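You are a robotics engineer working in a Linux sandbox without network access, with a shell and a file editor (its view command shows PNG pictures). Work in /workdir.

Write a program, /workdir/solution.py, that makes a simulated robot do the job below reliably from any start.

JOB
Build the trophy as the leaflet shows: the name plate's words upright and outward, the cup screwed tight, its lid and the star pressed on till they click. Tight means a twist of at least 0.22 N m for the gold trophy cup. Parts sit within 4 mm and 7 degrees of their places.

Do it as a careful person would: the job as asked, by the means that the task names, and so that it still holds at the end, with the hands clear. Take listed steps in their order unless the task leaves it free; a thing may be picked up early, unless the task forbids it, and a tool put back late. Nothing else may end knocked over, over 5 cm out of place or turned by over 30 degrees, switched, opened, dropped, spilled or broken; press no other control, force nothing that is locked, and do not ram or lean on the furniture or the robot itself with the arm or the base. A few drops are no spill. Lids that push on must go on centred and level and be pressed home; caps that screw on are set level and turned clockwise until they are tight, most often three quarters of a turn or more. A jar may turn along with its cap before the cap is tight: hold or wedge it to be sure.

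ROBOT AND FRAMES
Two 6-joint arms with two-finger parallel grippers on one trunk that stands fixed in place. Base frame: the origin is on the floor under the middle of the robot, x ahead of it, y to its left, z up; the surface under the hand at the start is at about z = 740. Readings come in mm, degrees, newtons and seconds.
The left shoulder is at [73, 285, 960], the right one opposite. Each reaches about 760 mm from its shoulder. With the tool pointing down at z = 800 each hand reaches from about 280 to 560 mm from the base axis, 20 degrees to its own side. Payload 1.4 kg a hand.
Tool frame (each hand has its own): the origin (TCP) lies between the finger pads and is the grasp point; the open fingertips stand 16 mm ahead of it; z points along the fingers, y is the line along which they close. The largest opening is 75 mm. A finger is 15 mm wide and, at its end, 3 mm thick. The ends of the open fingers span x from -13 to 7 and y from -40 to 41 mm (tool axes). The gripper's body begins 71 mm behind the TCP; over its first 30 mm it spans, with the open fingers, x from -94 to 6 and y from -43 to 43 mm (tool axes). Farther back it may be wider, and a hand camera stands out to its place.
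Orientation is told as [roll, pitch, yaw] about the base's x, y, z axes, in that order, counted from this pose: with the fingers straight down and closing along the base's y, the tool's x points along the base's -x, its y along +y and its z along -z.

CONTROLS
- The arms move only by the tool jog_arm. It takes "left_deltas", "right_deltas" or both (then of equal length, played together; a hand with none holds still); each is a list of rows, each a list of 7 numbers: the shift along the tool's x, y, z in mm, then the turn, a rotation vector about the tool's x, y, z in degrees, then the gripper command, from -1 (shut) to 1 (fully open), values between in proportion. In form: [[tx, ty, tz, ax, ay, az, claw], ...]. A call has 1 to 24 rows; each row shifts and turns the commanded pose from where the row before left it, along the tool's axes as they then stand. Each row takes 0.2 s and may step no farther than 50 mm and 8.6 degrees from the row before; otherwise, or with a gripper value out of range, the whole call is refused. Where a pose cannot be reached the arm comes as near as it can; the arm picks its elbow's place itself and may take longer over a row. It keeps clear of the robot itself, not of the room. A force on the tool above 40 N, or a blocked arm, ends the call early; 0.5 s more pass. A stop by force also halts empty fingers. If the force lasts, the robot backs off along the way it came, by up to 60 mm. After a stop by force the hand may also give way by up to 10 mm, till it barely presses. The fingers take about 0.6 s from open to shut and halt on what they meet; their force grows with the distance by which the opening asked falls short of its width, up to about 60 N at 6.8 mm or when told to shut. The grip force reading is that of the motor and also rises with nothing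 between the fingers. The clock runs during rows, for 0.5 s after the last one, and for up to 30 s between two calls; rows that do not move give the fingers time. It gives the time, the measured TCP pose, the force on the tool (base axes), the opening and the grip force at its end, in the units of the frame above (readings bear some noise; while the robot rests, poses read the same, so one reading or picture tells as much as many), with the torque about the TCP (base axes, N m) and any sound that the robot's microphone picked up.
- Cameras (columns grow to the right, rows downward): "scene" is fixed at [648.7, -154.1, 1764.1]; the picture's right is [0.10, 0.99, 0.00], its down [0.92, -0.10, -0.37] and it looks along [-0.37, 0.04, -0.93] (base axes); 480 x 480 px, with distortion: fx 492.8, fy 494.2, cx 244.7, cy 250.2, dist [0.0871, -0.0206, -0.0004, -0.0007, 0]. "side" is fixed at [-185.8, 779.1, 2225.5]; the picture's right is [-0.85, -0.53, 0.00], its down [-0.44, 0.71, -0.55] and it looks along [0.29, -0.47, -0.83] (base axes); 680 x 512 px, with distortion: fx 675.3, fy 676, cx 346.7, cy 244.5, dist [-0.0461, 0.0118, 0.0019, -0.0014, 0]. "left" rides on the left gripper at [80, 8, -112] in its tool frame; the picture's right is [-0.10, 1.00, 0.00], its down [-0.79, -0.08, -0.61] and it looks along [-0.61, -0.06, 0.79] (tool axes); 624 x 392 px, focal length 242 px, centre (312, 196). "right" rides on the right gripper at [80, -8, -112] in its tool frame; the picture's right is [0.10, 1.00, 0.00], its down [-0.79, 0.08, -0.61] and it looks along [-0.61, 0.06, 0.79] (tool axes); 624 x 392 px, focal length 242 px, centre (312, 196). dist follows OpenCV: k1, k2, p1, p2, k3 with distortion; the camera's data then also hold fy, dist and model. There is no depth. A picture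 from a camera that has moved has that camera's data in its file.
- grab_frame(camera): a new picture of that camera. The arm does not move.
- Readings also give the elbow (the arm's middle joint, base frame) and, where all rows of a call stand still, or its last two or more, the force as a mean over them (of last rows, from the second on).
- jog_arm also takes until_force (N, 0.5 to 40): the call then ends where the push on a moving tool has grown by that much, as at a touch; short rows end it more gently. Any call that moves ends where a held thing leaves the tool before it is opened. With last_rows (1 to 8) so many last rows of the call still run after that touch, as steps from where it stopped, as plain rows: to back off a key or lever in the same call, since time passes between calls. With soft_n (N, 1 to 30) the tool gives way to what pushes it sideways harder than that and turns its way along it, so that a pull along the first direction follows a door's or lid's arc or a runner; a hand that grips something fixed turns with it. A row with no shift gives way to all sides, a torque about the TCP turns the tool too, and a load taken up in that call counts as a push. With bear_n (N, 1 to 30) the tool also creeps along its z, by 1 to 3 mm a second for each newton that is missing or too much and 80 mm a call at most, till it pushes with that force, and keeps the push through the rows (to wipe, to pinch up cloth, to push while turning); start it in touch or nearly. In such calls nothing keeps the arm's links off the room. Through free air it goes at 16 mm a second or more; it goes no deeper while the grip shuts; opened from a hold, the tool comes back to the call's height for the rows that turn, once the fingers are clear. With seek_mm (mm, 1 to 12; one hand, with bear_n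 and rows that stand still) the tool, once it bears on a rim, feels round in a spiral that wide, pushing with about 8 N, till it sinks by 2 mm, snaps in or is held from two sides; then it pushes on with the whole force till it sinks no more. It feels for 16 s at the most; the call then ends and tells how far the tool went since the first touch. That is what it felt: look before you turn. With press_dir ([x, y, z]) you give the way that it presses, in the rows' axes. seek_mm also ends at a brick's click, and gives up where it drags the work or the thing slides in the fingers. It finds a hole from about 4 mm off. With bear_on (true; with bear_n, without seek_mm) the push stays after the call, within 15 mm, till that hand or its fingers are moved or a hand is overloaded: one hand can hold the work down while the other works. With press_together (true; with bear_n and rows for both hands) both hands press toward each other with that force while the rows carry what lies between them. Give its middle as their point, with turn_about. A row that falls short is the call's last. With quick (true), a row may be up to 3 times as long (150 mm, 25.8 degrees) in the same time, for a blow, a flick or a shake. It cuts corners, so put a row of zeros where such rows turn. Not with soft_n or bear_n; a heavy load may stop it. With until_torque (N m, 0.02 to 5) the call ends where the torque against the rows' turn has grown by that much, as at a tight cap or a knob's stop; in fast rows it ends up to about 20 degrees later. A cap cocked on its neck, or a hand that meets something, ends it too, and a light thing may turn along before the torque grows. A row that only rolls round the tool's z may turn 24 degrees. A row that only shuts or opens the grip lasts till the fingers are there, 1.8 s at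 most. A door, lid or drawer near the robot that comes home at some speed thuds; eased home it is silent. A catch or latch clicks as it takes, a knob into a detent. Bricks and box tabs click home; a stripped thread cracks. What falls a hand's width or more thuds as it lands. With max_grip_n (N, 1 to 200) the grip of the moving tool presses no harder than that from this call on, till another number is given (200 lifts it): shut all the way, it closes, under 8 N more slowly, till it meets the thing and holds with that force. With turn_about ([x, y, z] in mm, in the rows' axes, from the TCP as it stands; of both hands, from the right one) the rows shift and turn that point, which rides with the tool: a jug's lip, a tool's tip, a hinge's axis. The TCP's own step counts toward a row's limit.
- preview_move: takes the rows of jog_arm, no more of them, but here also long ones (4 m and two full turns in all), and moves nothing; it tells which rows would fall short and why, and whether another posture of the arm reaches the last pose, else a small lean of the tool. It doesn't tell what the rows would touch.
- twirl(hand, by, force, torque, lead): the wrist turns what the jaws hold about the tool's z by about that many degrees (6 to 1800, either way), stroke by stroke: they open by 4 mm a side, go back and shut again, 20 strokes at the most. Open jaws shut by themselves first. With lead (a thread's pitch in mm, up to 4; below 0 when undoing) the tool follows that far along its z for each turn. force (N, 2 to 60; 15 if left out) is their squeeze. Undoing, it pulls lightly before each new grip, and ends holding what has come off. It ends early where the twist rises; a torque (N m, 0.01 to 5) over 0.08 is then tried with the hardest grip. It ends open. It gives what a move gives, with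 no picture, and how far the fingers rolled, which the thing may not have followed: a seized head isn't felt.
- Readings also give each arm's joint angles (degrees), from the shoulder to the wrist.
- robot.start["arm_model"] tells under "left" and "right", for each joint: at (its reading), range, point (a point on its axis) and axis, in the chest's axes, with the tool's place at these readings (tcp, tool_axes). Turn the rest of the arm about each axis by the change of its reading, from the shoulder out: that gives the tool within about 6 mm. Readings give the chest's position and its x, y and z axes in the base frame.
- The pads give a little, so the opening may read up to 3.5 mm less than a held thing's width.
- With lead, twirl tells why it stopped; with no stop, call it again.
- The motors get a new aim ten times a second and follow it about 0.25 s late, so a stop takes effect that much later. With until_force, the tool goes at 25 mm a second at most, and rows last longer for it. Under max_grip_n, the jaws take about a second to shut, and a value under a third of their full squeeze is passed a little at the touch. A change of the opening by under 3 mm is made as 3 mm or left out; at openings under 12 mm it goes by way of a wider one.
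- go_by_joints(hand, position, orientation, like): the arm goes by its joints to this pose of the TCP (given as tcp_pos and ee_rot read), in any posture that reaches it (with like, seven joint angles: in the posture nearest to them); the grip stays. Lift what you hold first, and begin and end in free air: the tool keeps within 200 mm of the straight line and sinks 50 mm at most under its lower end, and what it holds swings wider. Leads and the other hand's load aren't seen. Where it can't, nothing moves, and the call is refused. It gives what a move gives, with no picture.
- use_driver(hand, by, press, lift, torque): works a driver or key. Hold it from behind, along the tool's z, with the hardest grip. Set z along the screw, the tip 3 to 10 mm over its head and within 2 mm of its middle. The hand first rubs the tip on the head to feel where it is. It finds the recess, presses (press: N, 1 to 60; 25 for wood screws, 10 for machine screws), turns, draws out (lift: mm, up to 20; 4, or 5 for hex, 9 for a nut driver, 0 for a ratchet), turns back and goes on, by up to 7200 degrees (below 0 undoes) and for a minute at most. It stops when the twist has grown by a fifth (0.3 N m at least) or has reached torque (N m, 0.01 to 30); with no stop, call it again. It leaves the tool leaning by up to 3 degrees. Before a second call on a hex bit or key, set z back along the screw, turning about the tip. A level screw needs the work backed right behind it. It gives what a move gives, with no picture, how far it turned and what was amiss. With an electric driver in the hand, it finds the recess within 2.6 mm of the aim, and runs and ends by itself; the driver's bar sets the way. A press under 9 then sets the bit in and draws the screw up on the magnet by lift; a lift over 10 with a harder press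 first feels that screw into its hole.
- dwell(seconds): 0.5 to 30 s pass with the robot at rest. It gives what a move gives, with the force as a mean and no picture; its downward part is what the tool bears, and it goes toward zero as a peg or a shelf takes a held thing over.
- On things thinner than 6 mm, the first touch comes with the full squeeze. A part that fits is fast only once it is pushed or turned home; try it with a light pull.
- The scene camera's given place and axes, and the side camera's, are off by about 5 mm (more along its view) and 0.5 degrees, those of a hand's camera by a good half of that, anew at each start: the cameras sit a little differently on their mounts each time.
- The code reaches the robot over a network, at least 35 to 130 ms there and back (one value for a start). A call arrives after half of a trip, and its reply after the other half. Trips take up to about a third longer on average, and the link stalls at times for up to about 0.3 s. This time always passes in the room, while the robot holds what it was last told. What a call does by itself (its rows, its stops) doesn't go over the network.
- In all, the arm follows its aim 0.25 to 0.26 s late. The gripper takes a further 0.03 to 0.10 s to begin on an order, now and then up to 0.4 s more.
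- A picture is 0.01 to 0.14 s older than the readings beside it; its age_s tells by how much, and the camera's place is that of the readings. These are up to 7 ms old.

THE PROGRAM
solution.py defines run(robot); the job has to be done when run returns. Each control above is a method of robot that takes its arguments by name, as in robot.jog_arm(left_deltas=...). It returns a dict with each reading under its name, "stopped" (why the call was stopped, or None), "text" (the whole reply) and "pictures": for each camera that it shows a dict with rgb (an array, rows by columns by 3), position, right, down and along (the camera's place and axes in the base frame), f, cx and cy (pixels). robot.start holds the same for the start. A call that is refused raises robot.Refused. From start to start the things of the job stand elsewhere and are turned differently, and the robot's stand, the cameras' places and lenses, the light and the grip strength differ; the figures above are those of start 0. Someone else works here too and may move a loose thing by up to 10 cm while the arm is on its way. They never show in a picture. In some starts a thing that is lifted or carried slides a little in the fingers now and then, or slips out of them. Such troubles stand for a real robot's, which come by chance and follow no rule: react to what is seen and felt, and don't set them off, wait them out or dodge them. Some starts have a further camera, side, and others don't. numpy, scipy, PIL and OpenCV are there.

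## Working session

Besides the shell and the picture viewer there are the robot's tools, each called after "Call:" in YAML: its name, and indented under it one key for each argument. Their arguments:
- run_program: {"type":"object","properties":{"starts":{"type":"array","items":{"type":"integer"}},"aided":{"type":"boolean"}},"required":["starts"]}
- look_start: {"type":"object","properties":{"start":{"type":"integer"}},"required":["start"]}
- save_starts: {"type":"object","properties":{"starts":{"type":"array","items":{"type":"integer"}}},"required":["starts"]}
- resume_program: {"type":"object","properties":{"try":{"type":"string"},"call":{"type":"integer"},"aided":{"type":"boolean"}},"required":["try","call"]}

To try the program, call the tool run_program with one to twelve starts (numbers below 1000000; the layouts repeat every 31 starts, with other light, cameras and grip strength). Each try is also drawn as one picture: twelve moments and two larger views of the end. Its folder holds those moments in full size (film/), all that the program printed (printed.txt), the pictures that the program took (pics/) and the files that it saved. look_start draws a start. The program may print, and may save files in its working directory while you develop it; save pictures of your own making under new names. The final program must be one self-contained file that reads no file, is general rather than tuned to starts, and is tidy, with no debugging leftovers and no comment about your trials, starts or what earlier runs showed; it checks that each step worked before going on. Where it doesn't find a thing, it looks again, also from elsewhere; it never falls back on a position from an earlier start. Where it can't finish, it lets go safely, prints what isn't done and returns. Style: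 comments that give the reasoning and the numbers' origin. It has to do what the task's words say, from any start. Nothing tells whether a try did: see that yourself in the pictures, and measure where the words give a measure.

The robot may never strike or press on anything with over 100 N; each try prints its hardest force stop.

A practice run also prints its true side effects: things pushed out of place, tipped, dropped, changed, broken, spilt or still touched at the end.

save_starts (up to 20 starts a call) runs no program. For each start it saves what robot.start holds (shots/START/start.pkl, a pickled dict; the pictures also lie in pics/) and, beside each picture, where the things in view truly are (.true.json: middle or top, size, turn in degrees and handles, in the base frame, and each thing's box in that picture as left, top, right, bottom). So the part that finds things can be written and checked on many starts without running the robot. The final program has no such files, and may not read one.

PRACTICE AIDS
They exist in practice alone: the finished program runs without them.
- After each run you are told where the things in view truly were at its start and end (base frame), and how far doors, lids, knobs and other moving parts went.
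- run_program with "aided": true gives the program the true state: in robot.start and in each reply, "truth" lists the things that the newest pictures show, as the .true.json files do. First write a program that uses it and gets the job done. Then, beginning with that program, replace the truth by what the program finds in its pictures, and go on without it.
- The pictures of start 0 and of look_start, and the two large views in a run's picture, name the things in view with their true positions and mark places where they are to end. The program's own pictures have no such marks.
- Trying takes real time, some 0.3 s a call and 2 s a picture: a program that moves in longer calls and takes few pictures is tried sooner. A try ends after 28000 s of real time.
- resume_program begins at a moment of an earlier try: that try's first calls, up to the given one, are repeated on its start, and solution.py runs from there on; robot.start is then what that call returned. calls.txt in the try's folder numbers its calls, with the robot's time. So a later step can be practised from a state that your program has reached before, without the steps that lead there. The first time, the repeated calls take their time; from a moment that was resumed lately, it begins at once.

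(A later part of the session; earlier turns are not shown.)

```bash
cd /workdir; cat src/g_room.py src/h_bench.py
```

```text
# ---------------------------------------------------------------------------------------------
# Free space, and ways through it.
# ---------------------------------------------------------------------------------------------

def hand_spheres(side, opening):
    """Centres (tool frame) and radii of spheres that wrap the fingers, body, wrist and camera."""
    half = np.array(Finger(FINGER).corners)
    half = np.vstack([*half, *(half[:-1] + half[1:]) / 2]) + [0, opening / 2, 0]
    spheres = [(*p, 0) for p in np.vstack([half, half * [1, -1, 1]])]
    spheres += [(x, y, -80, 26) for x in (-72, -40, -10) for y in (-36, 0, 36)]
    spheres += [(-44, 0, -125, 36), (-44, 0, -165, 36), (80, 8 * side, -112, 24), (35, 0, -118, 14)]
    return np.array(spheres, float)


def cylinder_gap(points, x, y, radius, top):
    out, up = np.hypot(points[..., 0] - x, points[..., 1] - y) - radius, points[..., 2] - top
    return np.hypot(np.maximum(out, 0), np.maximum(up, 0)) + np.minimum(np.maximum(out, up), 0)


def facing(side, point, tilt, yaw=0.0):
    """A tool pose at the point: leaning away from the arm by tilt, then turned about the vertical."""
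    return shift(point) @ turn(Z, heading(point - shoulder(side)) + yaw) @ turn(Y, -np.asarray(tilt)) @ DOWN


def polar(side, bearing, radius, z):
    return carry(turn(Z, bearing), radius * X) + shoulder(side) * [1, 1, 0] + z * Z


class Room:
    """Where the table lies, and what stands on or behind it."""

    CELL, CORNER, CELLS = 10.0, np.array([0.0, -900.0]), (110, 180)     # a grid over the arms' reach

    def __init__(self, arms):
        self.arms, self.posts = arms, {}        # posts: name -> [(x, y, radius, top)]
        self.centres = np.moveaxis(np.indices(self.CELLS), 0, -1) * self.CELL + self.CORNER
        self.walls = self.boards = np.full(self.CELLS, 999.0)
        self.table = np.zeros(self.CELLS)

    def lookup(self, grid, points):
        cells = np.clip((points[..., :2] - self.CORNER) / self.CELL + 0.5, 0, np.array(self.CELLS) - 1).astype(int)
        return grid[cells[..., 0], cells[..., 1]]

    def chart(self, views):
        """Table top is what shows green in at least two pictures; what rises behind it is in the way."""
        points, votes = np.dstack([self.centres, np.full(self.CELLS, TABLE)]), np.zeros(self.CELLS)
        for view in views:
            uv = view.pixels(points)
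            green = cv2.erode((view.labels == GREEN).astype(np.uint8), np.ones((3, 3)))
            votes += cv2.remap(green, uv.astype(np.float32), None, cv2.INTER_NEAREST) * view.shows(uv)
        disc = cv2.getStructuringElement(cv2.MORPH_ELLIPSE, (13, 13))       # fills in the parts' footprints
        table = cv2.morphologyEx((votes >= 2).astype(np.uint8), cv2.MORPH_OPEN, np.ones((3, 3)))
        patches = cv2.connectedComponents(cv2.morphologyEx(table, cv2.MORPH_CLOSE, disc))[1]
        table = (patches == np.bincount(patches[patches > 0]).argmax()).astype(np.uint8)
        behind = (table == 0) & np.any([self.lookup(cv2.erode(table, np.ones((5, 5))), u * self.centres)
                                        for u in np.linspace(0.2, 1, 30)], axis=0)
        within = cv2.fillConvexPoly(np.zeros_like(table), cv2.convexHull(cv2.findNonZero(table)), 1)
        within = cv2.erode(within, np.ones((5, 5))) > 0

        def distance(blocked):
            inner, outer = (cv2.distanceTransform(m.astype(np.uint8), cv2.DIST_L2, 5) for m in (blocked, ~blocked))
            return self.CELL * np.minimum(outer - inner, 99)

        self.walls, self.boards, self.table = distance(behind & ~within), distance(behind & within), distance(table == 0)

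    def gap(self, points, skip=()):
        """Distance of points from the walls, the leaflet and all things but those in skip."""
        height = points[..., 2] - TABLE
        # The leaflet stands on the table, 265 mm high, and leans back by a third of that.
        gap = np.minimum(self.lookup(self.walls, points),
                         np.maximum(self.lookup(self.boards, points) + 0.3 * height, height - 275))
        for name, posts in self.posts.items():
            for post in posts if name not in skip else ():
                gap = np.minimum(gap, cylinder_gap(points, *post))
        return gap

    def body(self, arm, q, opening, load=None):
        """Spheres (centres for each posture, radii) of an arm with its hand and load."""
        spheres = hand_spheres(arm.side, opening)
        if load is not None:
            spheres = np.vstack([spheres, np.c_[load, np.zeros(len(load))]])
        tool, places, _ = chain(arm.side, q + arm.rig.errors[:6])
        hand = spheres[:, :3] @ np.swapaxes(tool[..., :3, :3], -1, -2) + place(tool)[..., None, :]
        links = [places[..., k, :] * (1 - u) + places[..., k + 1, :] * u for k in (1, 2) for u in (0.25, 0.5, 0.75, 1)]
        centres = np.concatenate([hand, np.stack(links, -2)], -2) + arm.rig.errors[6:9]
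        return centres, np.r_[spheres[:, 3], [40] * len(links)]

    def clearance(self, arm, q, opening, load=None, skip=(), floor=True):
        """The least gap round the arm for each posture in q. Without floor, fingers and load may touch the table."""
        q = np.nan_to_num(q)
        centres, radii = self.body(arm, q, opening, load)
        gap = np.minimum(self.gap(centres, skip), np.where(floor | (radii > 0), centres[..., 2] - TABLE, 999))
        # The robot's shelf and shoulders, both where they are and where its controller keeps off them.
        drawn = (chain(arm.side, q)[0] @ inverse(arm.rig.tool(q)))[..., None, :3, :]
        for points in (centres, (drawn[..., :3] @ centres[..., None])[..., 0] + drawn[..., 3]):
            own = np.maximum(points[..., 0] - 160, points[..., 2] - 845)
            for side in (1, -1):
                own = np.minimum(own, cylinder_gap(points, *shoulder(side)[:2], 60, 1000))
            gap[..., :-8] = np.minimum(gap, own)[..., :-8]
        other = next(a for a in self.arms if a is not arm)
        theirs, their_radii = self.body(other, other.q, other.opening)
        for centre, radius in zip(theirs[-21::2], their_radii[-21::2]) if 'other arm' not in skip else ():
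            gap = np.minimum(gap, norm(centres - centre, axis=-1) - radius - 25)
        return (gap - radii).min(-1)

    def route(self, arm, goal, load=None):
        """Joint-space corners of the shortest of some ways to the goal that keeps 25 mm clear."""
        start, side = arm.q, arm.side
        stations = [(radius, z, tilt) for z, tilt in ((880, 0), (880, 30), (960, 10), (1020, 20), (1100, 35), (1180, 50))
                    for radius in (260, 340, 420, 500)]
        bends = arm.rig.joints(np.array([facing(side, polar(side, 0, r, z), tilt) for r, z, tilt in stations]))
        ways = [[goal]]
        for bend in bends[leeway(bends) > 3]:
            a, m, b = (np.r_[q[0], bend[1:4], q[4:]] for q in (start, (start + goal) / 2, goal))
            level = [np.r_[q[0], bend[1:]] for q in (start, goal)]
            ways += [[a, goal], [m, goal], [b, goal], [a, b, goal], [*level, goal]]

        def dense(way):
            corners = np.vstack([start, way])
            return np.vstack([np.linspace(p, q, int(abs(q - p).max() / 2.5) + 2) for p, q in zip(corners, corners[1:])])

        best = (-np.inf, None)
        for way in sorted(ways, key=lambda way: norm(np.diff([start, *way], axis=0) * [2, 1, 1, 0.6, 0.6, 0.3], axis=1).sum()):
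            path = dense(way)
            gaps = self.clearance(arm, path, arm.opening, load)
            travelled = np.r_[0, np.cumsum(norm(np.diff(place(chain(side, path)[0]), axis=0), axis=1))]
            # Near its ends a way can't be asked to keep much clearer than the ends themselves.
            needed = np.minimum(25, np.minimum(gaps[0] + 0.15 * travelled, gaps[-1] + 0.15 * (travelled[-1] - travelled)) - 4)
            best = max(best, ((gaps - needed).min(), way), key=lambda option: option[0])
            if best[0] >= 0:
                break
        if best[0] < -15:
            raise Trouble(f'there is no clear way for the {arm.name} arm')
        return best[1]


# ---------------------------------------------------------------------------------------------
# The bench: what is known of the things on it, and how to look at them.
# ---------------------------------------------------------------------------------------------

# Each part's pose in the finished trophy, from the leaflet and the parts' heights.
SEATS = {'plate': shift(0, -46.6, 5), 'drum': shift(0, 0, 30), 'dish': shift(0, 0, 48), 'column': shift(0, 0, 52),
         'top': shift(0, 0, 116), 'stem': shift(0, 0, 132), 'cup': shift(0, 0, 160), 'lid': shift(0, 0, 212),
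         'star': shift(0, 0, 234)}

# Viewpoints for measuring an arm: bearing from the line to the parts, radius, height, tilt, swing, roll.
# They stay above the rod (z = 909) and bring every joint into play.
SURVEY = [(0, 250, 1000, 0, 0, 0), (22, 360, 965, 5, 0, -10), (28, 300, 970, 0, 0, -60), (15, 340, 980, 15, -30, -25),
          (0, 420, 965, 22, 0, 0), (-15, 340, 980, 15, 30, 25), (-25, 330, 970, 0, 0, 60), (-20, 370, 965, 5, 0, 10),
          (-8, 400, 965, 12, -15, 80), (8, 400, 965, 12, 15, -80), (0, 330, 1060, 20, 0, 0)]
# Viewpoints for finding things again: a few first, then more.
OVERVIEWS = [[(0, 300, 980, 5, 0, 0), (20, 380, 965, 15, 0, 0), (-20, 380, 965, 15, 0, 0)],
             [(45, 280, 980, 0, 0, 0), (0, 200, 1000, -10, 0, 0), (-45, 280, 980, 0, 0, 0), (0, 460, 965, 30, 0, 0)]]


class Bench:
    def __init__(self, robot):
        self.link = Link(robot)
        self.arms = [Arm(self.link, 'left'), Arm(self.link, 'right')]
        self.room = Room(self.arms)
        self.lost_at, self.last_looker = 400 * X, None
        self.poses, self.built = {}, {}         # poses of the loose things, and of the parts on the base in its frame

    def model(self, name):
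        if name == 'base':
            return sum((MODELS[part].moved(seat) for part, seat in self.built.items()), MODELS['base'])
        return MODELS[name]

    def top(self, name):
        return carry(self.poses[name], self.model(name).points)[:, 2].max()

    def note(self, name, pose):
        """Records where a thing now stands (None: nowhere), for finding it and for keeping clear of it."""
        posts = self.room.posts
        for key in (name, 'rod') if name == 'base' else (name,):
            self.poses.pop(key, None)
            posts.pop(key, None)
        if pose is None:
            return
        self.poses[name] = pose
        if name == 'base':
            stack = max([0] + [seat[2, 3] + MODELS[part].points[:, 2].max() for part, seat in self.built.items()])
            posts[name] = [(*carry(pose, [x, y, 0])[:2], 34, TABLE + 41) for x in (-22, 22) for y in (-25, 22)]
            posts['rod'] = [(*pose[:2, 3], 10, TABLE + ROD_TIP), (*pose[:2, 3], 29, TABLE + stack)]
        elif name in ('stand', 'plate'):
            length, radius = (58, 24) if name == 'stand' else (24, 10)
            posts[name] = [(*carry(pose, MODELS[name].middle + x * X)[:2], radius, self.top(name))
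                           for x in np.linspace(-length, length, 5)]
        else:
            middle = carry(pose, MODELS[name].middle)[:2]
            posts[name] = [(*middle, norm(carry(pose, MODELS[name].points)[:, :2] - middle, axis=1).max(), self.top(name))]

    def load(self, arm):
        """Some points on the held thing, in the tool frame."""
        if arm.held:
            points = self.model(arm.held).points
            return carry(arm.hold, points[::len(points) // 60 + 1])

    def travel(self, arm, goal):
        q = arm.rig.joints(goal)
        if leeway(q) < 0:
            raise Trouble(f'the {arm.name} arm cannot reach that far')
        arm.swing(self.room.route(arm, q, self.load(arm)), 22 if arm.held else 36)

    def park(self, arm):
        """Takes an arm high and to its own side, out of the other's way."""
        home = facing(arm.side, polar(arm.side, 22 * arm.side, 270, 1070), 25)
        if norm(place(arm.pose) - place(home)) > 25:
            self.travel(arm, home)

    def use(self, arm):
        for other in self.arms:
            if other is not arm:
                self.park(other)

    def tour(self, arm, target, viewpoints):
        """Pictures of the table round the target from the viewpoints, raised where they aren't free."""
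        for bearing, radius, z, tilt, swing, roll in viewpoints:
            for higher in range(0, 150, 25):
                point = polar(arm.side, heading(target - shoulder(arm.side)) + bearing, radius - higher / 2, z + higher)
                goal = facing(arm.side, point, tilt + higher / 10) @ turn(X, -swing) @ turn(Z, -roll)
                q = arm.rig.joints(goal)
                if leeway(q) > 2 and self.room.clearance(arm, q, arm.opening, self.load(arm)) > 20:
                    self.travel(arm, goal)
                    yield self.observe(arm)
                    break

    def survey(self):
        """Finds the kit, and measures both arms against it."""
        for arm in self.arms:
            arm.resync()
            arm.open(75)
        # Until the things are known, nothing may sweep lower than the rod's tip.
        self.room.posts['unknown'] = [(450, 0, 600, TABLE + ROD_TIP)]
        for arm in self.arms:
            self.park(arm)
        scene = View(self.link.robot.grab_frame(camera='scene')['pictures']['scene'])
        marks = scene.on_level(small_blobs(scene), TABLE + 12)
        marks = marks[(marks[:, 0] > 180) & (norm(marks[:, :2], axis=1) < 850)]
        if len(marks) < 3:
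            raise Trouble('the parts are not in view')
        surveys = {}
        for arm in self.arms:
            views = surveys[arm.rig] = list(self.tour(arm, np.median(marks, 0), SURVEY))
            self.park(arm)
            arm.table_hue = np.median([view.table_hue for view in views], 0)
            arm.rig.measure_mount(views[::2])
            for view in views:
                arm.covered(view)
            align_roughly(arm.rig, views, marks)
        views = [view.posed(rig.camera(view.reading)) for rig in surveys for view in surveys[rig]]
        poses = identify({name: sum((sightings(view, name, MODELS[name]) for view in views), []) for name in KIT})
        calibrate(surveys, poses)
        self.room.chart([scene] + [view.posed(rig.camera(view.reading)) for rig in surveys for view in surveys[rig]])
        del self.room.posts['unknown']
        self.enter(poses)

    def enter(self, poses):
        for name, pose in poses.items():
            if name == 'rack':
                self.note('plate', pose @ PLATE_IN_STAND)
            self.note('stand' if name == 'rack' else name, pose)

    def take_stock(self):
        """Looks round, from more and more places, till every loose thing is accounted for."""
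        settled = [*self.built, *(arm.held for arm in self.arms)]
        doubtful = [name for name in ('base', 'stand', *SEATS) if name not in settled]
        seen, views = {}, []
        # A thing that has been moved may be anywhere within 100 mm of where it was.
        self.room.posts['unknown'] = [(x, y, radius + 100, top) for name in (*doubtful, 'rod')
                                      for x, y, radius, top in self.room.posts.get(name, ())]
        try:
            for viewpoints, _ in itertools.product(OVERVIEWS, self.arms):
                middle = np.mean([place(self.poses[name]) for name in doubtful if name in self.poses] or [self.lost_at], 0)
                arm = min(self.arms, key=lambda arm: norm(middle - shoulder(arm.side)) + 999 * (arm is self.last_looker))
                self.use(arm)
                self.last_looker = arm
                for view in self.tour(arm, middle, viewpoints):
                    views.append(view)
                    doubtful = [name for name in doubtful if name not in self.poses or self.sight(view, name) is None]
                    if not doubtful:
                        return
                racked = {'stand', 'plate'} <= set(doubtful)
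                sought = [name for name in doubtful if not (racked and name in ('stand', 'plate'))] + ['rack'] * racked
                for name, view in itertools.product(sought, views):
                    if (name, view) not in seen:
                        seen[name, view] = sightings(view, name, self.model(name))
                found = identify({name: sum((seen[name, view] for view in views), []) for name in sought},
                                 [carry(T, MODELS[name].middle)[:2] for name, T in self.poses.items() if name not in doubtful])
                print('    stock', doubtful, {n: place(T) for n, T in found.items()})  #DBG
                self.enter(found)
                doubtful = [name for name in doubtful if name not in found and not ('rack' in found and name in ('stand', 'plate'))]
                if not doubtful:
                    return
        finally:
            self.last_looker = None
            del self.room.posts['unknown']
        raise Trouble(f'not to be found: {", ".join(doubtful)}')

    def observe(self, arm):
        """Takes a picture, and measures in it how the held thing sits in the fingers."""
        view = arm.look()
        if arm.held:
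            model, own = self.model(arm.held), view.posed(arm.rig.mount)
            # The jaws centre a thing, but it may slide along the pads and swivel between them.
            swivel = 0.4 if arm.held in ('base', 'plate') else 2
            fit = own.fit(model, arm.hold, (2, 1.5, 1.5, 0.2, swivel, 0.2), 8)
            print('    hold', arm.held, round(fit.support, 2), round(merit(own, model, fit), 2), place(fit.pose) - place(arm.hold), rotvec(fit.pose @ inverse(arm.hold)), arm.opening)  #DBG
            if fit.support < 0.35:
                raise Trouble(f'the {arm.held} is not in the fingers as it should be')
            arm.hold = fit.pose
            held = model.moved(view.pose @ inverse(arm.rig.mount) @ arm.hold)
            view.cover += held
            view.paint(held, view.labels, colour=UNSEEN)
        return view

    def sight(self, view, name):
        """The pose that a picture gives a thing near its noted place, or None if it isn't there."""
        model, guess, company = self.model(name), self.poses[name], (name,)
        if name == 'plate' and guess[2, 2] > 0.9:
            model, company = MODELS['rack'].moved(inverse(PLATE_IN_STAND)), ('plate', 'stand')
        others = sum((self.model(other).moved(T) for other, T in self.poses.items()
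                      if other not in company and norm(place(T) - place(guess)) < 170), Model())
        spin = 0.02 if name in ROUND and abs(guess[2, 2]) > 0.99 else 8
        for reach in (12, 30):
            fit = view.fit(model, guess, (10, 10, 1.5, 0.15, 0.15, spin), reach, others)
            print('    sight', name, round(fit.support, 2), round(merit(view, model, fit), 2), place(fit.pose) - place(guess), rotvec(fit.pose @ inverse(guess)))  #DBG
            if merit(view, model, fit) > 0.5 and norm(place(fit.pose) - place(guess)) < 22:
                self.note(name, at([*fit.pose[:2, 3], guess[2, 3]], turn(Z, rotvec(fit.pose @ inverse(guess))[2]) @ guess))
                return fit.pose
        return None

    def locate(self, arm, name):
        """A thing's pose, from a fresh picture."""
        pose = self.sight(self.observe(arm), name)
        if pose is None:
            raise Trouble(f'the {name} is not where it was')
        return pose
```

```bash
cd /workdir; cat src/i_hands.py
```

```text
# ---------------------------------------------------------------------------------------------
# Fetching things and setting them down.
# ---------------------------------------------------------------------------------------------

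# Where the pads meet a part: the height on its axis, how far ahead of the TCP, the part's width
# there, the squeeze in N, the least height of the fingertips, and the tool's turns about the axis
# and leans from it. The plate's leans are those that keep the hand off the rod behind its holder.
ANY_WAY = np.arange(0, 360, 15)
Grip = namedtuple('Grip', 'height ahead width squeeze floor spins leans', defaults=(ANY_WAY, np.arange(0, 360, 5)))
GRIPS = {'base': [Grip(125, 0, 6, 60, 60)],
         'plate': [Grip(33, 9, 62, 25, 27, [90], np.arange(40, 120, 5)),
                   Grip(33, 9, 2, 30, 27, [0, 180], np.r_[-50:-10:5, 60])],
         'drum': [Grip(9, 9, 55.7, 40, 1)],
         'dish': [Grip(4, 10, 53.6, 40, -1.5)],
         'column': [Grip(60, 0, 39.1, 30, 20)],
         'top': [Grip(10, 9, 47.7, 40, 1)],
         'stem': [Grip(26, 4, 24, 40, 6)],
         'cup': [Grip(54, 2, 55.2, 40, 20)],
         'lid': [Grip(26, 8, 15.8, 40, 19)],
         'star': [Grip(35.9, 9, 36.1, 25, 0, [90, 270])]}
# The standing star is taken by its faces or its side points, as deep as its collar allows.
STAR_GRIPS = [Grip(31, 2, 6, 60, 0, [0, 180], np.arange(-15, 16, 5)), Grip(35.9, -8, 36.1, 60, 0, [90, 270], np.arange(-15, 16, 5))]
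FINGERTIP = np.array([[x, 0, FINGER[-1][0], 1] for x in FINGER[-1][1:3]])
BASE_WEIGHT = 8.0                               # N, as the arm felt it

# A way to move a thing: the arm, its grip, the tool's pose in the thing's frame, and where to.
Plan = namedtuple('Plan', 'cost arm grip tool target')


def fingertip_height(tools):
    return (tools[..., 2, :] @ FINGERTIP.T).min(-1)


def backed(tools, top):
    """The tool poses drawn back along their own axes, till the fingertips are 22 mm over that height."""
    length = np.clip((top + 22 - fingertip_height(tools)) / np.maximum(-tools[..., 2, 2], 0.1), 35, 110)
    return tools @ shift(-length[..., None] * Z)


def tools_for(grip, pose):
    """Tool poses for this grip on a thing: the jaws close level, and the fingers point downward."""
    pad = shift(0.45 * grip.ahead - 4, 0, grip.ahead)           # on the finger's slanting middle line
    tools = pose @ shift(0, 0, grip.height) @ turn(Z, grip.spins)[:, None] @ turn(Y, -grip.leans) @ DOWN @ inverse(pad)
    tools = tools[(abs(tools[..., 2, 1]) < 0.06) & (tools[..., 2, 2] < -0.45)]
    floor = pose[2, 3] + grip.floor if pose[2, 2] > 0.9 else TABLE - 1.5
    return shift(np.maximum(floor - fingertip_height(tools), 0)[:, None] * Z) @ tools


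class Handler(Bench):
    def strain(self, arm, stages, opening, skip):
        """How awkward it is to lead the tool through these stages (each an array of poses); inf if it can't."""
        q = arm.rig.joints(np.array(stages))
        spare = leeway(q).min(0)
        cost = np.full(len(spare), np.inf)
        q, spare, able = q[:, spare > 1.5], spare[spare > 1.5], spare > 1.5
        if able.any():
            gap = self.room.clearance(arm, q, opening, skip=(*skip, 'other arm'), floor=False).min(0)
            cost[able] = (np.maximum(14 - spare, 0) / 5) ** 2 + ((q[0, :, 4] - 90) / 30) ** 2 + (q[0, :, 5] / 80) ** 2 + \
                np.where(gap > 1, (np.maximum(15 - gap, 0) / 7) ** 2, np.inf)
        return cost

    def grasps(self, name, own):
        """For each arm and grip: the tool's poses in the thing's frame, and how awkward each is to take."""
        for arm, grip in itertools.product(self.arms, GRIPS[name]):
            if arm.held == name and abs(arm.opening - grip.width) < 10:
                yield arm, grip, inverse(arm.hold)[None], np.zeros(1)
            elif name in self.poses and not arm.held and len(tools := tools_for(grip, self.poses[name])):
                stages = [tools, backed(tools, self.top(name)), shift(20 * Z) @ tools]
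                taking = self.strain(arm, stages, min(grip.width + 24, 75), own)
                yield arm, grip, inverse(self.poses[name]) @ tools[taking < np.inf], taking[taking < np.inf]

    def plan(self, name, targets, prices=0.0, rises=(0, 30), skip=(), lean=60):
        """The easiest way to take a thing and bring it to one of the target poses, each with its price.

        rises: the heights over a target through which it has to pass. lean: the most that the tool
        may lean from the vertical there. Returns None if there is no way.
        """
        best = Plan(np.inf, *[None] * 4)
        own = (name, 'rod') if name == 'base' else (name, 'stand') if name == 'plate' else (name,)
        for arm, grip, tools, taking in self.grasps(name, own):
            leans = np.degrees(np.arccos(np.clip(-targets[:, 2, :3] @ tools[:, :3, 2].T, -1, 1)))
            least = np.where(leans <= lean + 1, np.reshape(prices, (-1, 1)) + taking + (leans / 25) ** 2, np.inf)
            order = np.argsort(least, axis=None)
            for first in range(0, min(len(order), 40000), 500):
                m, n = np.unravel_index(order[first:first + 500], least.shape)
                if least[m[0], n[0]] >= best.cost:
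                    break
                ends = targets[m] @ tools[n]
                stages = [shift(rise * Z) @ ends for rise in rises] + [shift(rises[0] * Z) @ ends @ shift(-50 * Z)]
                cost = least[m, n] + self.strain(arm, stages, min(grip.width + 24, 75), (*own, *skip))
                k = cost.argmin()
                if cost[k] < best.cost:
                    best = Plan(cost[k], arm, grip, tools[n[k]], targets[m[k]])
        return best if best.arm else None

    def close_on(self, arm, name, grip, goal, top):
        """Goes in from the backed-off pose and shuts the jaws on the thing."""
        arm.settle(backed(goal, top), tries=1)
        arm.line(goal @ shift(-14 * Z))
        arm.nudge(goal @ shift(-14 * Z))
        arm.line(goal, pace=5, free=False)
        if norm(place(arm.pose) - place(goal)) > 2.5:
            arm.nudge(goal, free=False)
        width = arm.shut(grip.squeeze)
        print('    shut', name, width, place(arm.pose) - place(goal), rotvec(arm.pose @ inverse(goal)))  #DBG
        # The pads give by up to 3.5 mm.
        if not max(grip.width - 4.5, 0.5) < width < grip.width + 2.5:
            self.let_go(arm, top)
            raise Trouble(f'the fingers did not close on the {name} as they should')

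    def fetch(self, name, plan):
        """Looks at the thing from close by, takes it, and lifts it clear."""
        arm = plan.arm
        self.use(arm)
        if arm.held == name:
            return
        arm.open(plan.grip.width + 24)
        self.travel(arm, backed(self.poses[name] @ plan.tool, self.top(name)))
        pose = self.locate(arm, name)
        self.close_on(arm, name, plan.grip, pose @ plan.tool, self.top(name))
        hold = inverse(arm.pose) @ pose
        arm.held, arm.hold = name, shift(-carry(hold, plan.grip.height * Z)[1] * Y) @ hold
        self.note(name, None)
        arm.push = BASE_WEIGHT * Z * (name == 'base')
        arm.line(shift(20 * Z) @ arm.pose, pace=6)
        self.observe(arm)

    def let_go(self, arm, top):
        """Opens the fingers and draws them back till they are over that height."""
        arm.open(arm.opening + 20)
        arm.toward(backed(arm.pose, top))

    def set_down(self, arm, target):
        name = arm.held
        self.travel(arm, shift(25 * Z) @ target @ inverse(arm.hold))
        self.observe(arm)
        goal = target @ inverse(arm.hold)
        arm.settle(shift(8 * Z) @ goal, tries=1)
        arm.line(shift(-2 * Z) @ goal, pace=3, free=False)
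        if arm.push.any():
            arm.press(0)
        self.note(name, target)
        self.let_go(arm, self.top(name))
        self.locate(arm, name)

    def free_spots(self, name, radius):
        """Places on the table with room for a thing of that radius, and the room to spare at each."""
        spots = np.dstack([self.room.centres, np.full(Room.CELLS, TABLE)])[::2, ::2].reshape(-1, 3)
        skip = (name, 'rod') if name == 'base' else (name,)
        spare = np.minimum(self.room.gap(spots, skip), 3 * (self.room.lookup(self.room.table, spots) - radius) + radius) - radius
        return spots[spare > 15], spare[spare > 15]

    def recover(self):
        """After a mishap: takes the hands up out of harm's way, and finds out afresh where everything is."""
        for arm in self.arms:
            arm.resync()
            if arm.held and arm.opening < 1:
                self.lost_at = place(arm.pose)
                arm.open(75)
            elif arm.held == 'base':
                arm.push = BASE_WEIGHT * Z
            elif not arm.held and arm.claw < 0 or self.room.clearance(arm, arm.q, arm.opening) < 5:
                if not arm.held:
                    self.let_go(arm, TABLE)
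            height = TABLE + ROD_TIP + 30 - (carry(arm.pose, self.load(arm))[:, 2].min() if arm.held else fingertip_height(arm.pose))
            if height > 0:
                arm.toward(shift(height * Z) @ arm.pose)
            if not arm.held:
                arm.open(75)
        self.take_stock()
```

```bash
cd /workdir; cat src/j_job.py
```

```text
# ---------------------------------------------------------------------------------------------
# The job.
# ---------------------------------------------------------------------------------------------

def all_ways(spots, rest=np.eye(4)):
    """Poses on these spots, in every heading."""
    return (shift(spots)[:, None] @ turn(Z, ANY_WAY) @ rest).reshape(-1, 4, 4)


class Job(Handler):
    def site_prices(self, spots):
        """How ill each spot suits the building: cup, lid and star need an upright tool high over it."""
        prices = []
        for arm in self.arms:
            radius = norm((spots - shoulder(arm.side))[:, :2], axis=1)
            far = sum(norm((place(T) - shoulder(arm.side))[:2]) > 570 for name, T in self.poses.items() if name in ROUND)
            prices.append(((radius - 285) / 35) ** 2 + 0.7 * far)
        return np.min(prices, 0)

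    def move(self, name, targets, prices=0.0):
        plan = self.plan(name, targets, prices)
        if plan is None:
            raise Trouble(f'there is no way to move the {name}')
        print('  move', name, plan.arm.name, round(plan.cost, 1), place(plan.target), heading(plan.target[:3, 0]), angle(plan.tool[:3, 2], -Z))  #DBG
        self.fetch(name, plan)
        self.set_down(plan.arm, plan.target)

    def plate_plan(self):
        return self.plan('plate', self.poses['base'][None] @ SEATS['plate'], rises=(0, 45), skip=('base',))

    def site_for_plate(self):
        """A pose for the base in which the plate can be brought to its holder, if possible on a good site."""
        here = self.poses['base']
        spots, spare = self.free_spots('base', 66)
        prices = np.minimum(self.site_prices(spots), 18) + (np.maximum(90 - spare, 0) / 30) ** 2
        try:
            for patience in range(20):
                self.note('base', None)
                wish = self.plan('plate', all_ways(spots, SEATS['plate']), np.repeat(prices, len(ANY_WAY)), (0, 45))
                if wish is None:
                    break
                site = wish.target @ inverse(SEATS['plate'])
                self.note('base', site)
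                fitting = self.plate_plan()
                self.note('base', here)
                moving = self.plan('base', site @ turn(Z, ANY_WAY))
                if fitting and moving and fitting.cost < wish.cost + 2 and moving.cost < 4 + patience:
                    return site
                prices[norm(spots - place(site), axis=1) < 70] += 5
        finally:
            self.note('base', here)
        raise Trouble('the plate is out of reach')

    def turn_base_for_plate(self):
        """Moves and turns the base, unless the plate can easily be put in as it stands."""
        plan = self.plate_plan()
        if plan and plan.cost < (8 if plan.arm.held else 5) and norm(place(plan.target) - shoulder(plan.arm.side)) < 560:
            return
        site = self.site_for_plate()
        for _ in range(2):
            self.move('base', site @ turn(Z, ANY_WAY), 30 * (ANY_WAY > 0))
            if norm(rotvec(site @ inverse(self.poses['base']))) < 10:
                break

    def ensure_site(self):
        """Moves the base, while its rod is still bare, to where an arm can finish the trophy."""
        for _ in range(3):
            if any(220 < norm((place(self.poses['base']) - shoulder(arm.side))[:2]) < 325 for arm in self.arms):
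                return
            spots, spare = self.free_spots('base', 66)
            prices = self.site_prices(spots) + (np.maximum(70 - spare, 0) / 30) ** 2
            self.move('base', all_ways(spots), np.repeat(prices, len(ANY_WAY)))

    # --- Feeling a part in ---------------------------------------------------------------------

    def lead(self, arm, *poses, pace=2):
        """Leads the held part through these poses; where it can't follow, it presses with 0.5 N a mm."""
        arm.line(*(pose @ inverse(arm.hold) for pose in poses), pace=pace, free=False)

    def present(self, arm, pose):
        """Brings the held part's underside as exactly as can be to that pose, in free air."""
        arm.settle(pose @ inverse(arm.hold), place(arm.hold))

    def slot_plate(self, arm, seat, side):
        """Feeds the plate into its slot, first the lower corner on that side. Tells whether it went in.

        The slot has well under a mm of play, but its back is the block's face, which stands from
        18 mm (the rails' tops) to 25 mm over the seat: each corner in turn is leant on that.
        """
        corner = np.array([31.0 * side, 1, 0])

        def pose(out, back, up, dip, lead):
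            return seat @ shift(side * out, back, up) @ about(corner, turn(Z, side * lead) @ turn(Y, side * dip) @ turn(X, 1.5))

        def reached():
            return (carry(inverse(seat) @ arm.pose @ arm.hold, corner) - corner) * [side, 1, 1]

        self.present(arm, pose(-2.5, -4, 21.5, 6, 2))
        print('    before', reached())  #DBG
        self.lead(arm, pose(-2.5, 2.5, 21.5, 6, 2))
        face = reached()[1]
        print('    leant', reached(), arm.force)  #DBG
        # Down the face, then along it till the corner meets the end of the slot.
        self.lead(arm, pose(-2.5, face + 1.5, 21, 6, 2), pose(-2.5, face + 1.5, 14.5, 6, 2), pose(5, face + 1.5, 14.5, 6, 2))
        end = reached()[0]
        print('    corner', reached(), arm.force); tr(self, 'plate', 'base')  #DBG
        self.lead(arm, pose(end + 1, face + 1, 14.5, 6, 2), pose(end + 1, face + 1, 14.5, 6, -2), pose(end, face + 1, 8, 2, -1.5))
        print('    both', reached(), arm.force); tr(self, 'plate', 'base')  #DBG
        if place(inverse(seat) @ arm.pose @ arm.hold)[2] > 13.5:
            self.lead(arm, pose(0, face, 28, 2, 0), pace=4)
            return False
        self.lead(arm, seat @ shift(*reached()[:2] * [side, 1], 0), pace=3)
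        print('    home', reached(), arm.force); tr(self, 'plate', 'base')  #DBG
        return True

    def insert_plate(self):
        self.turn_base_for_plate()
        mark('base')  #DBG
        plan = self.plate_plan()
        if plan is None:
            raise Trouble('there is no way to bring the plate to its holder')
        arm = plan.arm
        self.fetch('plate', plan)
        self.travel(arm, shift(45 * Z) @ self.poses['base'] @ SEATS['plate'] @ inverse(arm.hold))
        mark('hover')  #DBG
        for side in (1, -1) * 3:
            self.present(arm, self.locate(arm, 'base') @ SEATS['plate'] @ shift(0, -5, 30))
            if self.slot_plate(arm, self.locate(arm, 'base') @ SEATS['plate'], side):
                return self.release(arm, SEATS['plate'])
        raise Trouble('the plate does not go into its holder')

    def release(self, arm, seat):
        """Lets go of the held part on the trophy, and checks that it has come to that seat."""
        name = arm.held
        self.let_go(arm, max(self.top('base'), carry(arm.pose @ arm.hold, MODELS[name].points)[:, 2].max()))
        self.inspect(arm, name, seat)
        self.built[name] = seat
        self.note('base', self.poses['base'])

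    def inspect(self, arm, name, seat):
        view, model = self.observe(arm), MODELS[name]
        whole = copy.copy(view)
        whole.cover = view.cover + model.moved(self.poses['base'] @ seat)
        base = self.sight(whole, 'base')
        base = self.poses['base'] if base is None else base
        fit = view.fit(model, base @ seat, (0.7, 0.7, 4, 0.5, 0.5, 0.5), 6, self.model('base').moved(base))
        print('    inspect', name, round(fit.support, 2), round(merit(view, model, fit), 2), place(inverse(base @ seat) @ fit.pose)); tr(self, name, 'base')  #DBG

    def find_hole(self, arm, entry, play=1.1):
        """Taps the held part down lightly here and there round the entry pose, till it sinks in.

        play: by how much it may miss and still go in. Returns the pose at which it entered.
        """
        def tap(aim, depth):
            self.present(arm, shift(*aim, level + 5) @ entry)
            before = place(arm.pose @ arm.hold) - place(entry)  #DBG
            self.lead(arm, shift(*aim, level - depth) @ entry, pace=2.5)
            print('    tap', aim, before, place(arm.pose @ arm.hold) - place(entry), arm.force)  #DBG
            return place(arm.pose @ arm.hold) - place(entry)

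        # A first tap beside the hole tells the height at which the part is stopped.
        level = 0.0
        level = tap((4 + play) * arm.pose[:2, 1], 5)[2]
        grid = np.moveaxis(np.mgrid[-6:6.01:0.25, -6:6.01:0.25], 0, -1)
        odds = (1 + (norm(grid, axis=2) / 2) ** 2) ** -2
        for _ in range(20):
            touch = tap(grid[np.unravel_index(cv2.GaussianBlur(odds, (0, 0), 2 * play).argmax(), odds.shape)], 5)
            if touch[2] < level - 2.3:
                return shift(*touch[:2], level) @ entry
            level = max(level, touch[2] - 0.5)
            odds *= 1 - 0.65 * np.exp(-(norm(grid - touch[:2], axis=2) / play) ** 2)
        raise Trouble(f'the {arm.held} does not go in')

    def bring(self, name, height, lean):
        """Fetches a part, by way of a nearer spot if need be, and holds it over the trophy."""
        for _ in range(3):
            entries = all_ways(place(self.poses['base'])[None] + height * Z)
            plan = self.plan(name, entries, rises=(0, 25, -10), skip=('base', 'rod'), lean=lean)
            if plan:
                break
            self.relay(name)
        else:
            raise Trouble(f'the {name} cannot be brought to the trophy')
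        arm = plan.arm
        print('  bring', name, arm.name, round(plan.cost, 1), angle(plan.tool[:3, 2], -Z))  #DBG
        self.fetch(name, plan)
        self.travel(arm, shift(25 * Z) @ plan.target @ inverse(arm.hold))
        base = self.locate(arm, 'base')
        self.present(arm, at(carry(base, (height + 10) * Z), plan.target))
        return arm, at(carry(self.locate(arm, 'base'), height * Z), plan.target)

    def relay(self, name):
        """Moves a part to where the arm at the trophy has it at hand."""
        near = min(self.arms, key=lambda arm: norm(place(self.poses['base']) - shoulder(arm.side)))
        spots, spare = self.free_spots(name, 32)
        prices = ((norm((spots - shoulder(near.side))[:, :2], axis=1) - 400) / 50) ** 2 + (np.maximum(80 - spare, 0) / 20) ** 2
        self.move(name, all_ways(spots, resting(name)), np.repeat(prices, len(ANY_WAY)))

    def thread(self, name):
        arm, entry = self.bring(name, ROD_TIP, 25)
        mark('over ' + name)  #DBG
        if name == 'column':
            # It is wide enough to go over the rod unaided, but has to find the dish, whose rim is 8 mm high.
            rim = SEATS[name][2, 3] + 8
            self.lead(arm, shift((rim + 10 - ROD_TIP) * Z) @ entry, pace=8)
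            entry, way = self.find_hole(arm, at(carry(self.locate(arm, 'base'), rim * Z), entry), 2.2), 8
        else:
            # Down the rod to the seat, or till the rod's tip is 8 mm from the palm.
            entry = self.find_hole(arm, entry)
            tool = entry @ inverse(arm.hold)
            way = min(ROD_TIP - SEATS[name][2, 3], (carry(inverse(tool), place(entry))[2] + 63) / -tool[2, 2])
        self.lead(arm, shift(-way * Z) @ entry, pace=5)
        print('    lowered', way, place(arm.pose @ arm.hold) - place(entry), arm.force)  #DBG
        self.release(arm, SEATS[name])

    # --- The cup, its lid and the star ---------------------------------------------------------

    def place_cup(self):
        arm, entry = self.bring('cup', ROD_TIP, 25)
        mark('over cup')  #DBG
        self.find_hole(arm, entry)
        self.release(arm, shift(THREAD * Z) @ SEATS['cup'])

    def best_stroke(self):
        """The arm, and the tool's poses in the cup's frame, for the longest clockwise turn up to 180 degrees."""
        cup = self.poses['base'] @ self.built['cup']
        tools = tools_for(GRIPS['cup'][0]._replace(spins=np.arange(0, -360, -10), leans=np.zeros(1)), cup)
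        best = (-np.inf,)
        for arm in self.arms:
            cost = self.strain(arm, [tools, shift(3 * Z) @ tools], 75, ('base', 'rod'))
            for first, length in itertools.product(range(36), range(5, 20)):
                span = (first + np.arange(length)) % 36
                best = max(best, ((3 - cost[span]).sum(), arm, inverse(cup) @ tools[span]), key=lambda option: option[0])
        if len(best) == 1:
            raise Trouble('the cup is out of reach for turning')
        return best[1:]

    def screw_cup(self):
        """Turns the cup, stroke by stroke, till the twist is well over 0.22 N m.

        The base would turn along at 0.15 N m, so the hand bears down on it meanwhile. It then slips
        at about 0.5 N m, which also keeps the thread from being forced.
        """
        arm, tools = self.best_stroke()
        self.use(arm)
        arm.open(75)
        self.travel(arm, backed(self.poses['base'] @ self.built['cup'] @ tools[0], self.top('base')))
        twists, turned, press = [], 0, 12
        while turned < 360 * (THREAD + 3):
            heading_before = self.poses['base']
            cup = at(carry(self.locate(arm, 'base'), place(self.built['cup'])), heading_before)
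            arm.settle(cup @ tools[0])
            width = arm.shut(60)
            if abs(width - GRIPS['cup'][0].width + 1) > 3:
                raise Trouble('the fingers did not close on the cup as they should')
            cup = shift((arm.pose - cup @ tools[0])[2, 3] * Z) @ cup
            for first in range(0, len(tools) - 1, 3):
                arm.push = -press * Z
                arm.line(*cup @ tools[first:first + 4], pace=12, free=False)
                turned += 10 * len(tools[first + 1:first + 4])
                twists.append(arm.read('torque')[2])
                rise = min(twists[-2:]) - np.median(twists[:12])
                press = 18 if rise > 0.08 or turned > 360 * (THREAD - 1) else press
                print('    twist', turned, twists[-1], round((arm.command - arm.motors)[5], 1), arm.force, place(arm.pose) - place(cup @ tools[min(first + 3, len(tools) - 1)]))  #DBG
                if rise > 0.3:
                    break
            arm.press(0)
            arm.open(75)
            tr(self, 'cup', 'base')  #DBG
            self.built['cup'] = shift(max(THREAD - turned / 360, 0) * Z) @ SEATS['cup']
            if rise > 0.3:
                return self.let_go(arm, self.top('base'))
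            arm.line(*cup @ tools[::-1], pace=15)
        raise Trouble('the cup does not come tight')

    def press_home(self, arm, name):
        """Bears down harder and harder till the click is heard."""
        for newtons in range(10, 56, 5):
            if 'snap' not in arm.heard:
                arm.press(newtons)
                print('    press', newtons, arm.force, place(arm.pose), arm.heard)  #DBG
        arm.press(0)
        if 'snap' not in arm.heard:
            raise Trouble(f'the {name} does not click')

    def fit_lid(self):
        arm, entry = self.bring('lid', SEATS['lid'][2, 3] + 6, 15)
        mark('over lid')  #DBG
        arm.heard = ''
        self.find_hole(arm, entry)
        self.press_home(arm, 'lid')
        self.release(arm, SEATS['lid'])

    def place_star(self):
        """Stands the star in the lid. Taken lying, it arrives in a hand that leans too much to press."""
        arm, entry = self.bring('star', SEATS['star'][2, 3] + 8, 60)
        mark('over star')  #DBG
        entry = self.find_hole(arm, entry)
        self.lead(arm, shift(-6.5 * Z) @ entry)
        print('    lowered', place(arm.pose @ arm.hold) - place(entry), arm.force); tr(self, 'star', 'lid')  #DBG
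        self.release(arm, at(place(SEATS['star']), inverse(self.poses['base']) @ entry))

    def star_turn(self):
        """How to turn the standing star parallel to the plate with a nearly upright tool.

        The arm can't hold such a tool much higher, so it comes from the side. Returns the arm, the
        grip, the tool's poses in the star's frame as it comes and as it grips, and the turn.
        """
        star, best = self.poses['base'] @ self.built['star'], (np.inf,)
        turns = -wrap(heading(self.built['star'][:3, 0]), 180) + np.array([-180, 0, 180])
        for arm, grip, degrees, side in itertools.product(self.arms, STAR_GRIPS, turns, (-45, 45)):
            tools = tools_for(grip, star)
            ways = [shift(5 * Z) @ tools @ shift(side * X)] + \
                [about(place(star), turn(Z, part * degrees)) @ tools for part in np.linspace(0, 1, 5)]
            cost = self.strain(arm, ways, 75, ('base', 'rod')) + (degrees / 90) ** 2 + grip.width / 20 + 50 * (1 + tools[:, 2, 2])
            k = cost.argmin()
            if cost[k] < best[0]:
                best = (cost[k], arm, grip, inverse(star) @ ways[0][k], inverse(star) @ tools[k], degrees)
        if len(best) == 1:
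            raise Trouble('the star is out of reach for pressing')
        print('  star', best[0], best[1].name, best[2].width, best[5], angle(best[4][:3, 2], -Z))  #DBG
        return best[1:]

    def press_star(self):
        arm, grip, coming, tool, degrees = self.star_turn()
        self.use(arm)
        arm.open(75)
        self.travel(arm, self.poses['base'] @ self.built['star'] @ coming)
        arm.line(self.locate(arm, 'base') @ self.built['star'] @ tool, pace=8)
        star = self.locate(arm, 'base') @ self.built['star']
        arm.settle(star @ tool)
        arm.heard = ''
        width = arm.shut(grip.squeeze)
        print('    shut', width, place(arm.pose) - place(star @ tool)); tr(self, 'star', 'base')  #DBG
        if not grip.width - 4.5 < width < grip.width + 2.5:
            raise Trouble('the fingers did not close on the star as they should')
        arm.line(*star @ turn(Z, np.linspace(0, degrees, 10)) @ tool, pace=8, free=False)
        print('    turned', place(arm.pose) - place(star @ turn(Z, degrees) @ tool)); tr(self, 'star', 'base')  #DBG
        self.built['star'] = self.built['star'] @ turn(Z, degrees)
        self.press_home(arm, 'star')
        arm.open(75)
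        arm.toward(star @ turn(Z, degrees) @ coming)
        self.inspect(arm, 'star', self.built.pop('star'))

    def attempt(self, step, *arguments):
        """Does a step; after a mishap it takes stock and begins the step again."""
        for tries in range(6):
            try:
                if tries:
                    self.recover()
                return step(*arguments)
            except (Trouble, self.link.robot.Refused) as trouble:
                print(f'Mishap: {trouble}.')
                print(' ' + '>'.join(f.name for f in traceback.extract_tb(sys.exc_info()[2])[1:]))  #DBG
        raise Trouble('too many mishaps')

    def steps(self):
        """What the leaflet asks, in its order: (what is then done, the step, its arguments)."""
        return [('name plate put in', self.insert_plate), ('base at hand', self.ensure_site),
                *((f'{name} put on', self.thread, name) for name in ('drum', 'dish', 'column', 'top', 'stem')),
                ('cup put on', self.place_cup), ('cup screwed tight', self.screw_cup), ('lid pressed on', self.fit_lid),
                ('star put on', self.place_star), ('star turned and pressed on', self.press_star)]
```

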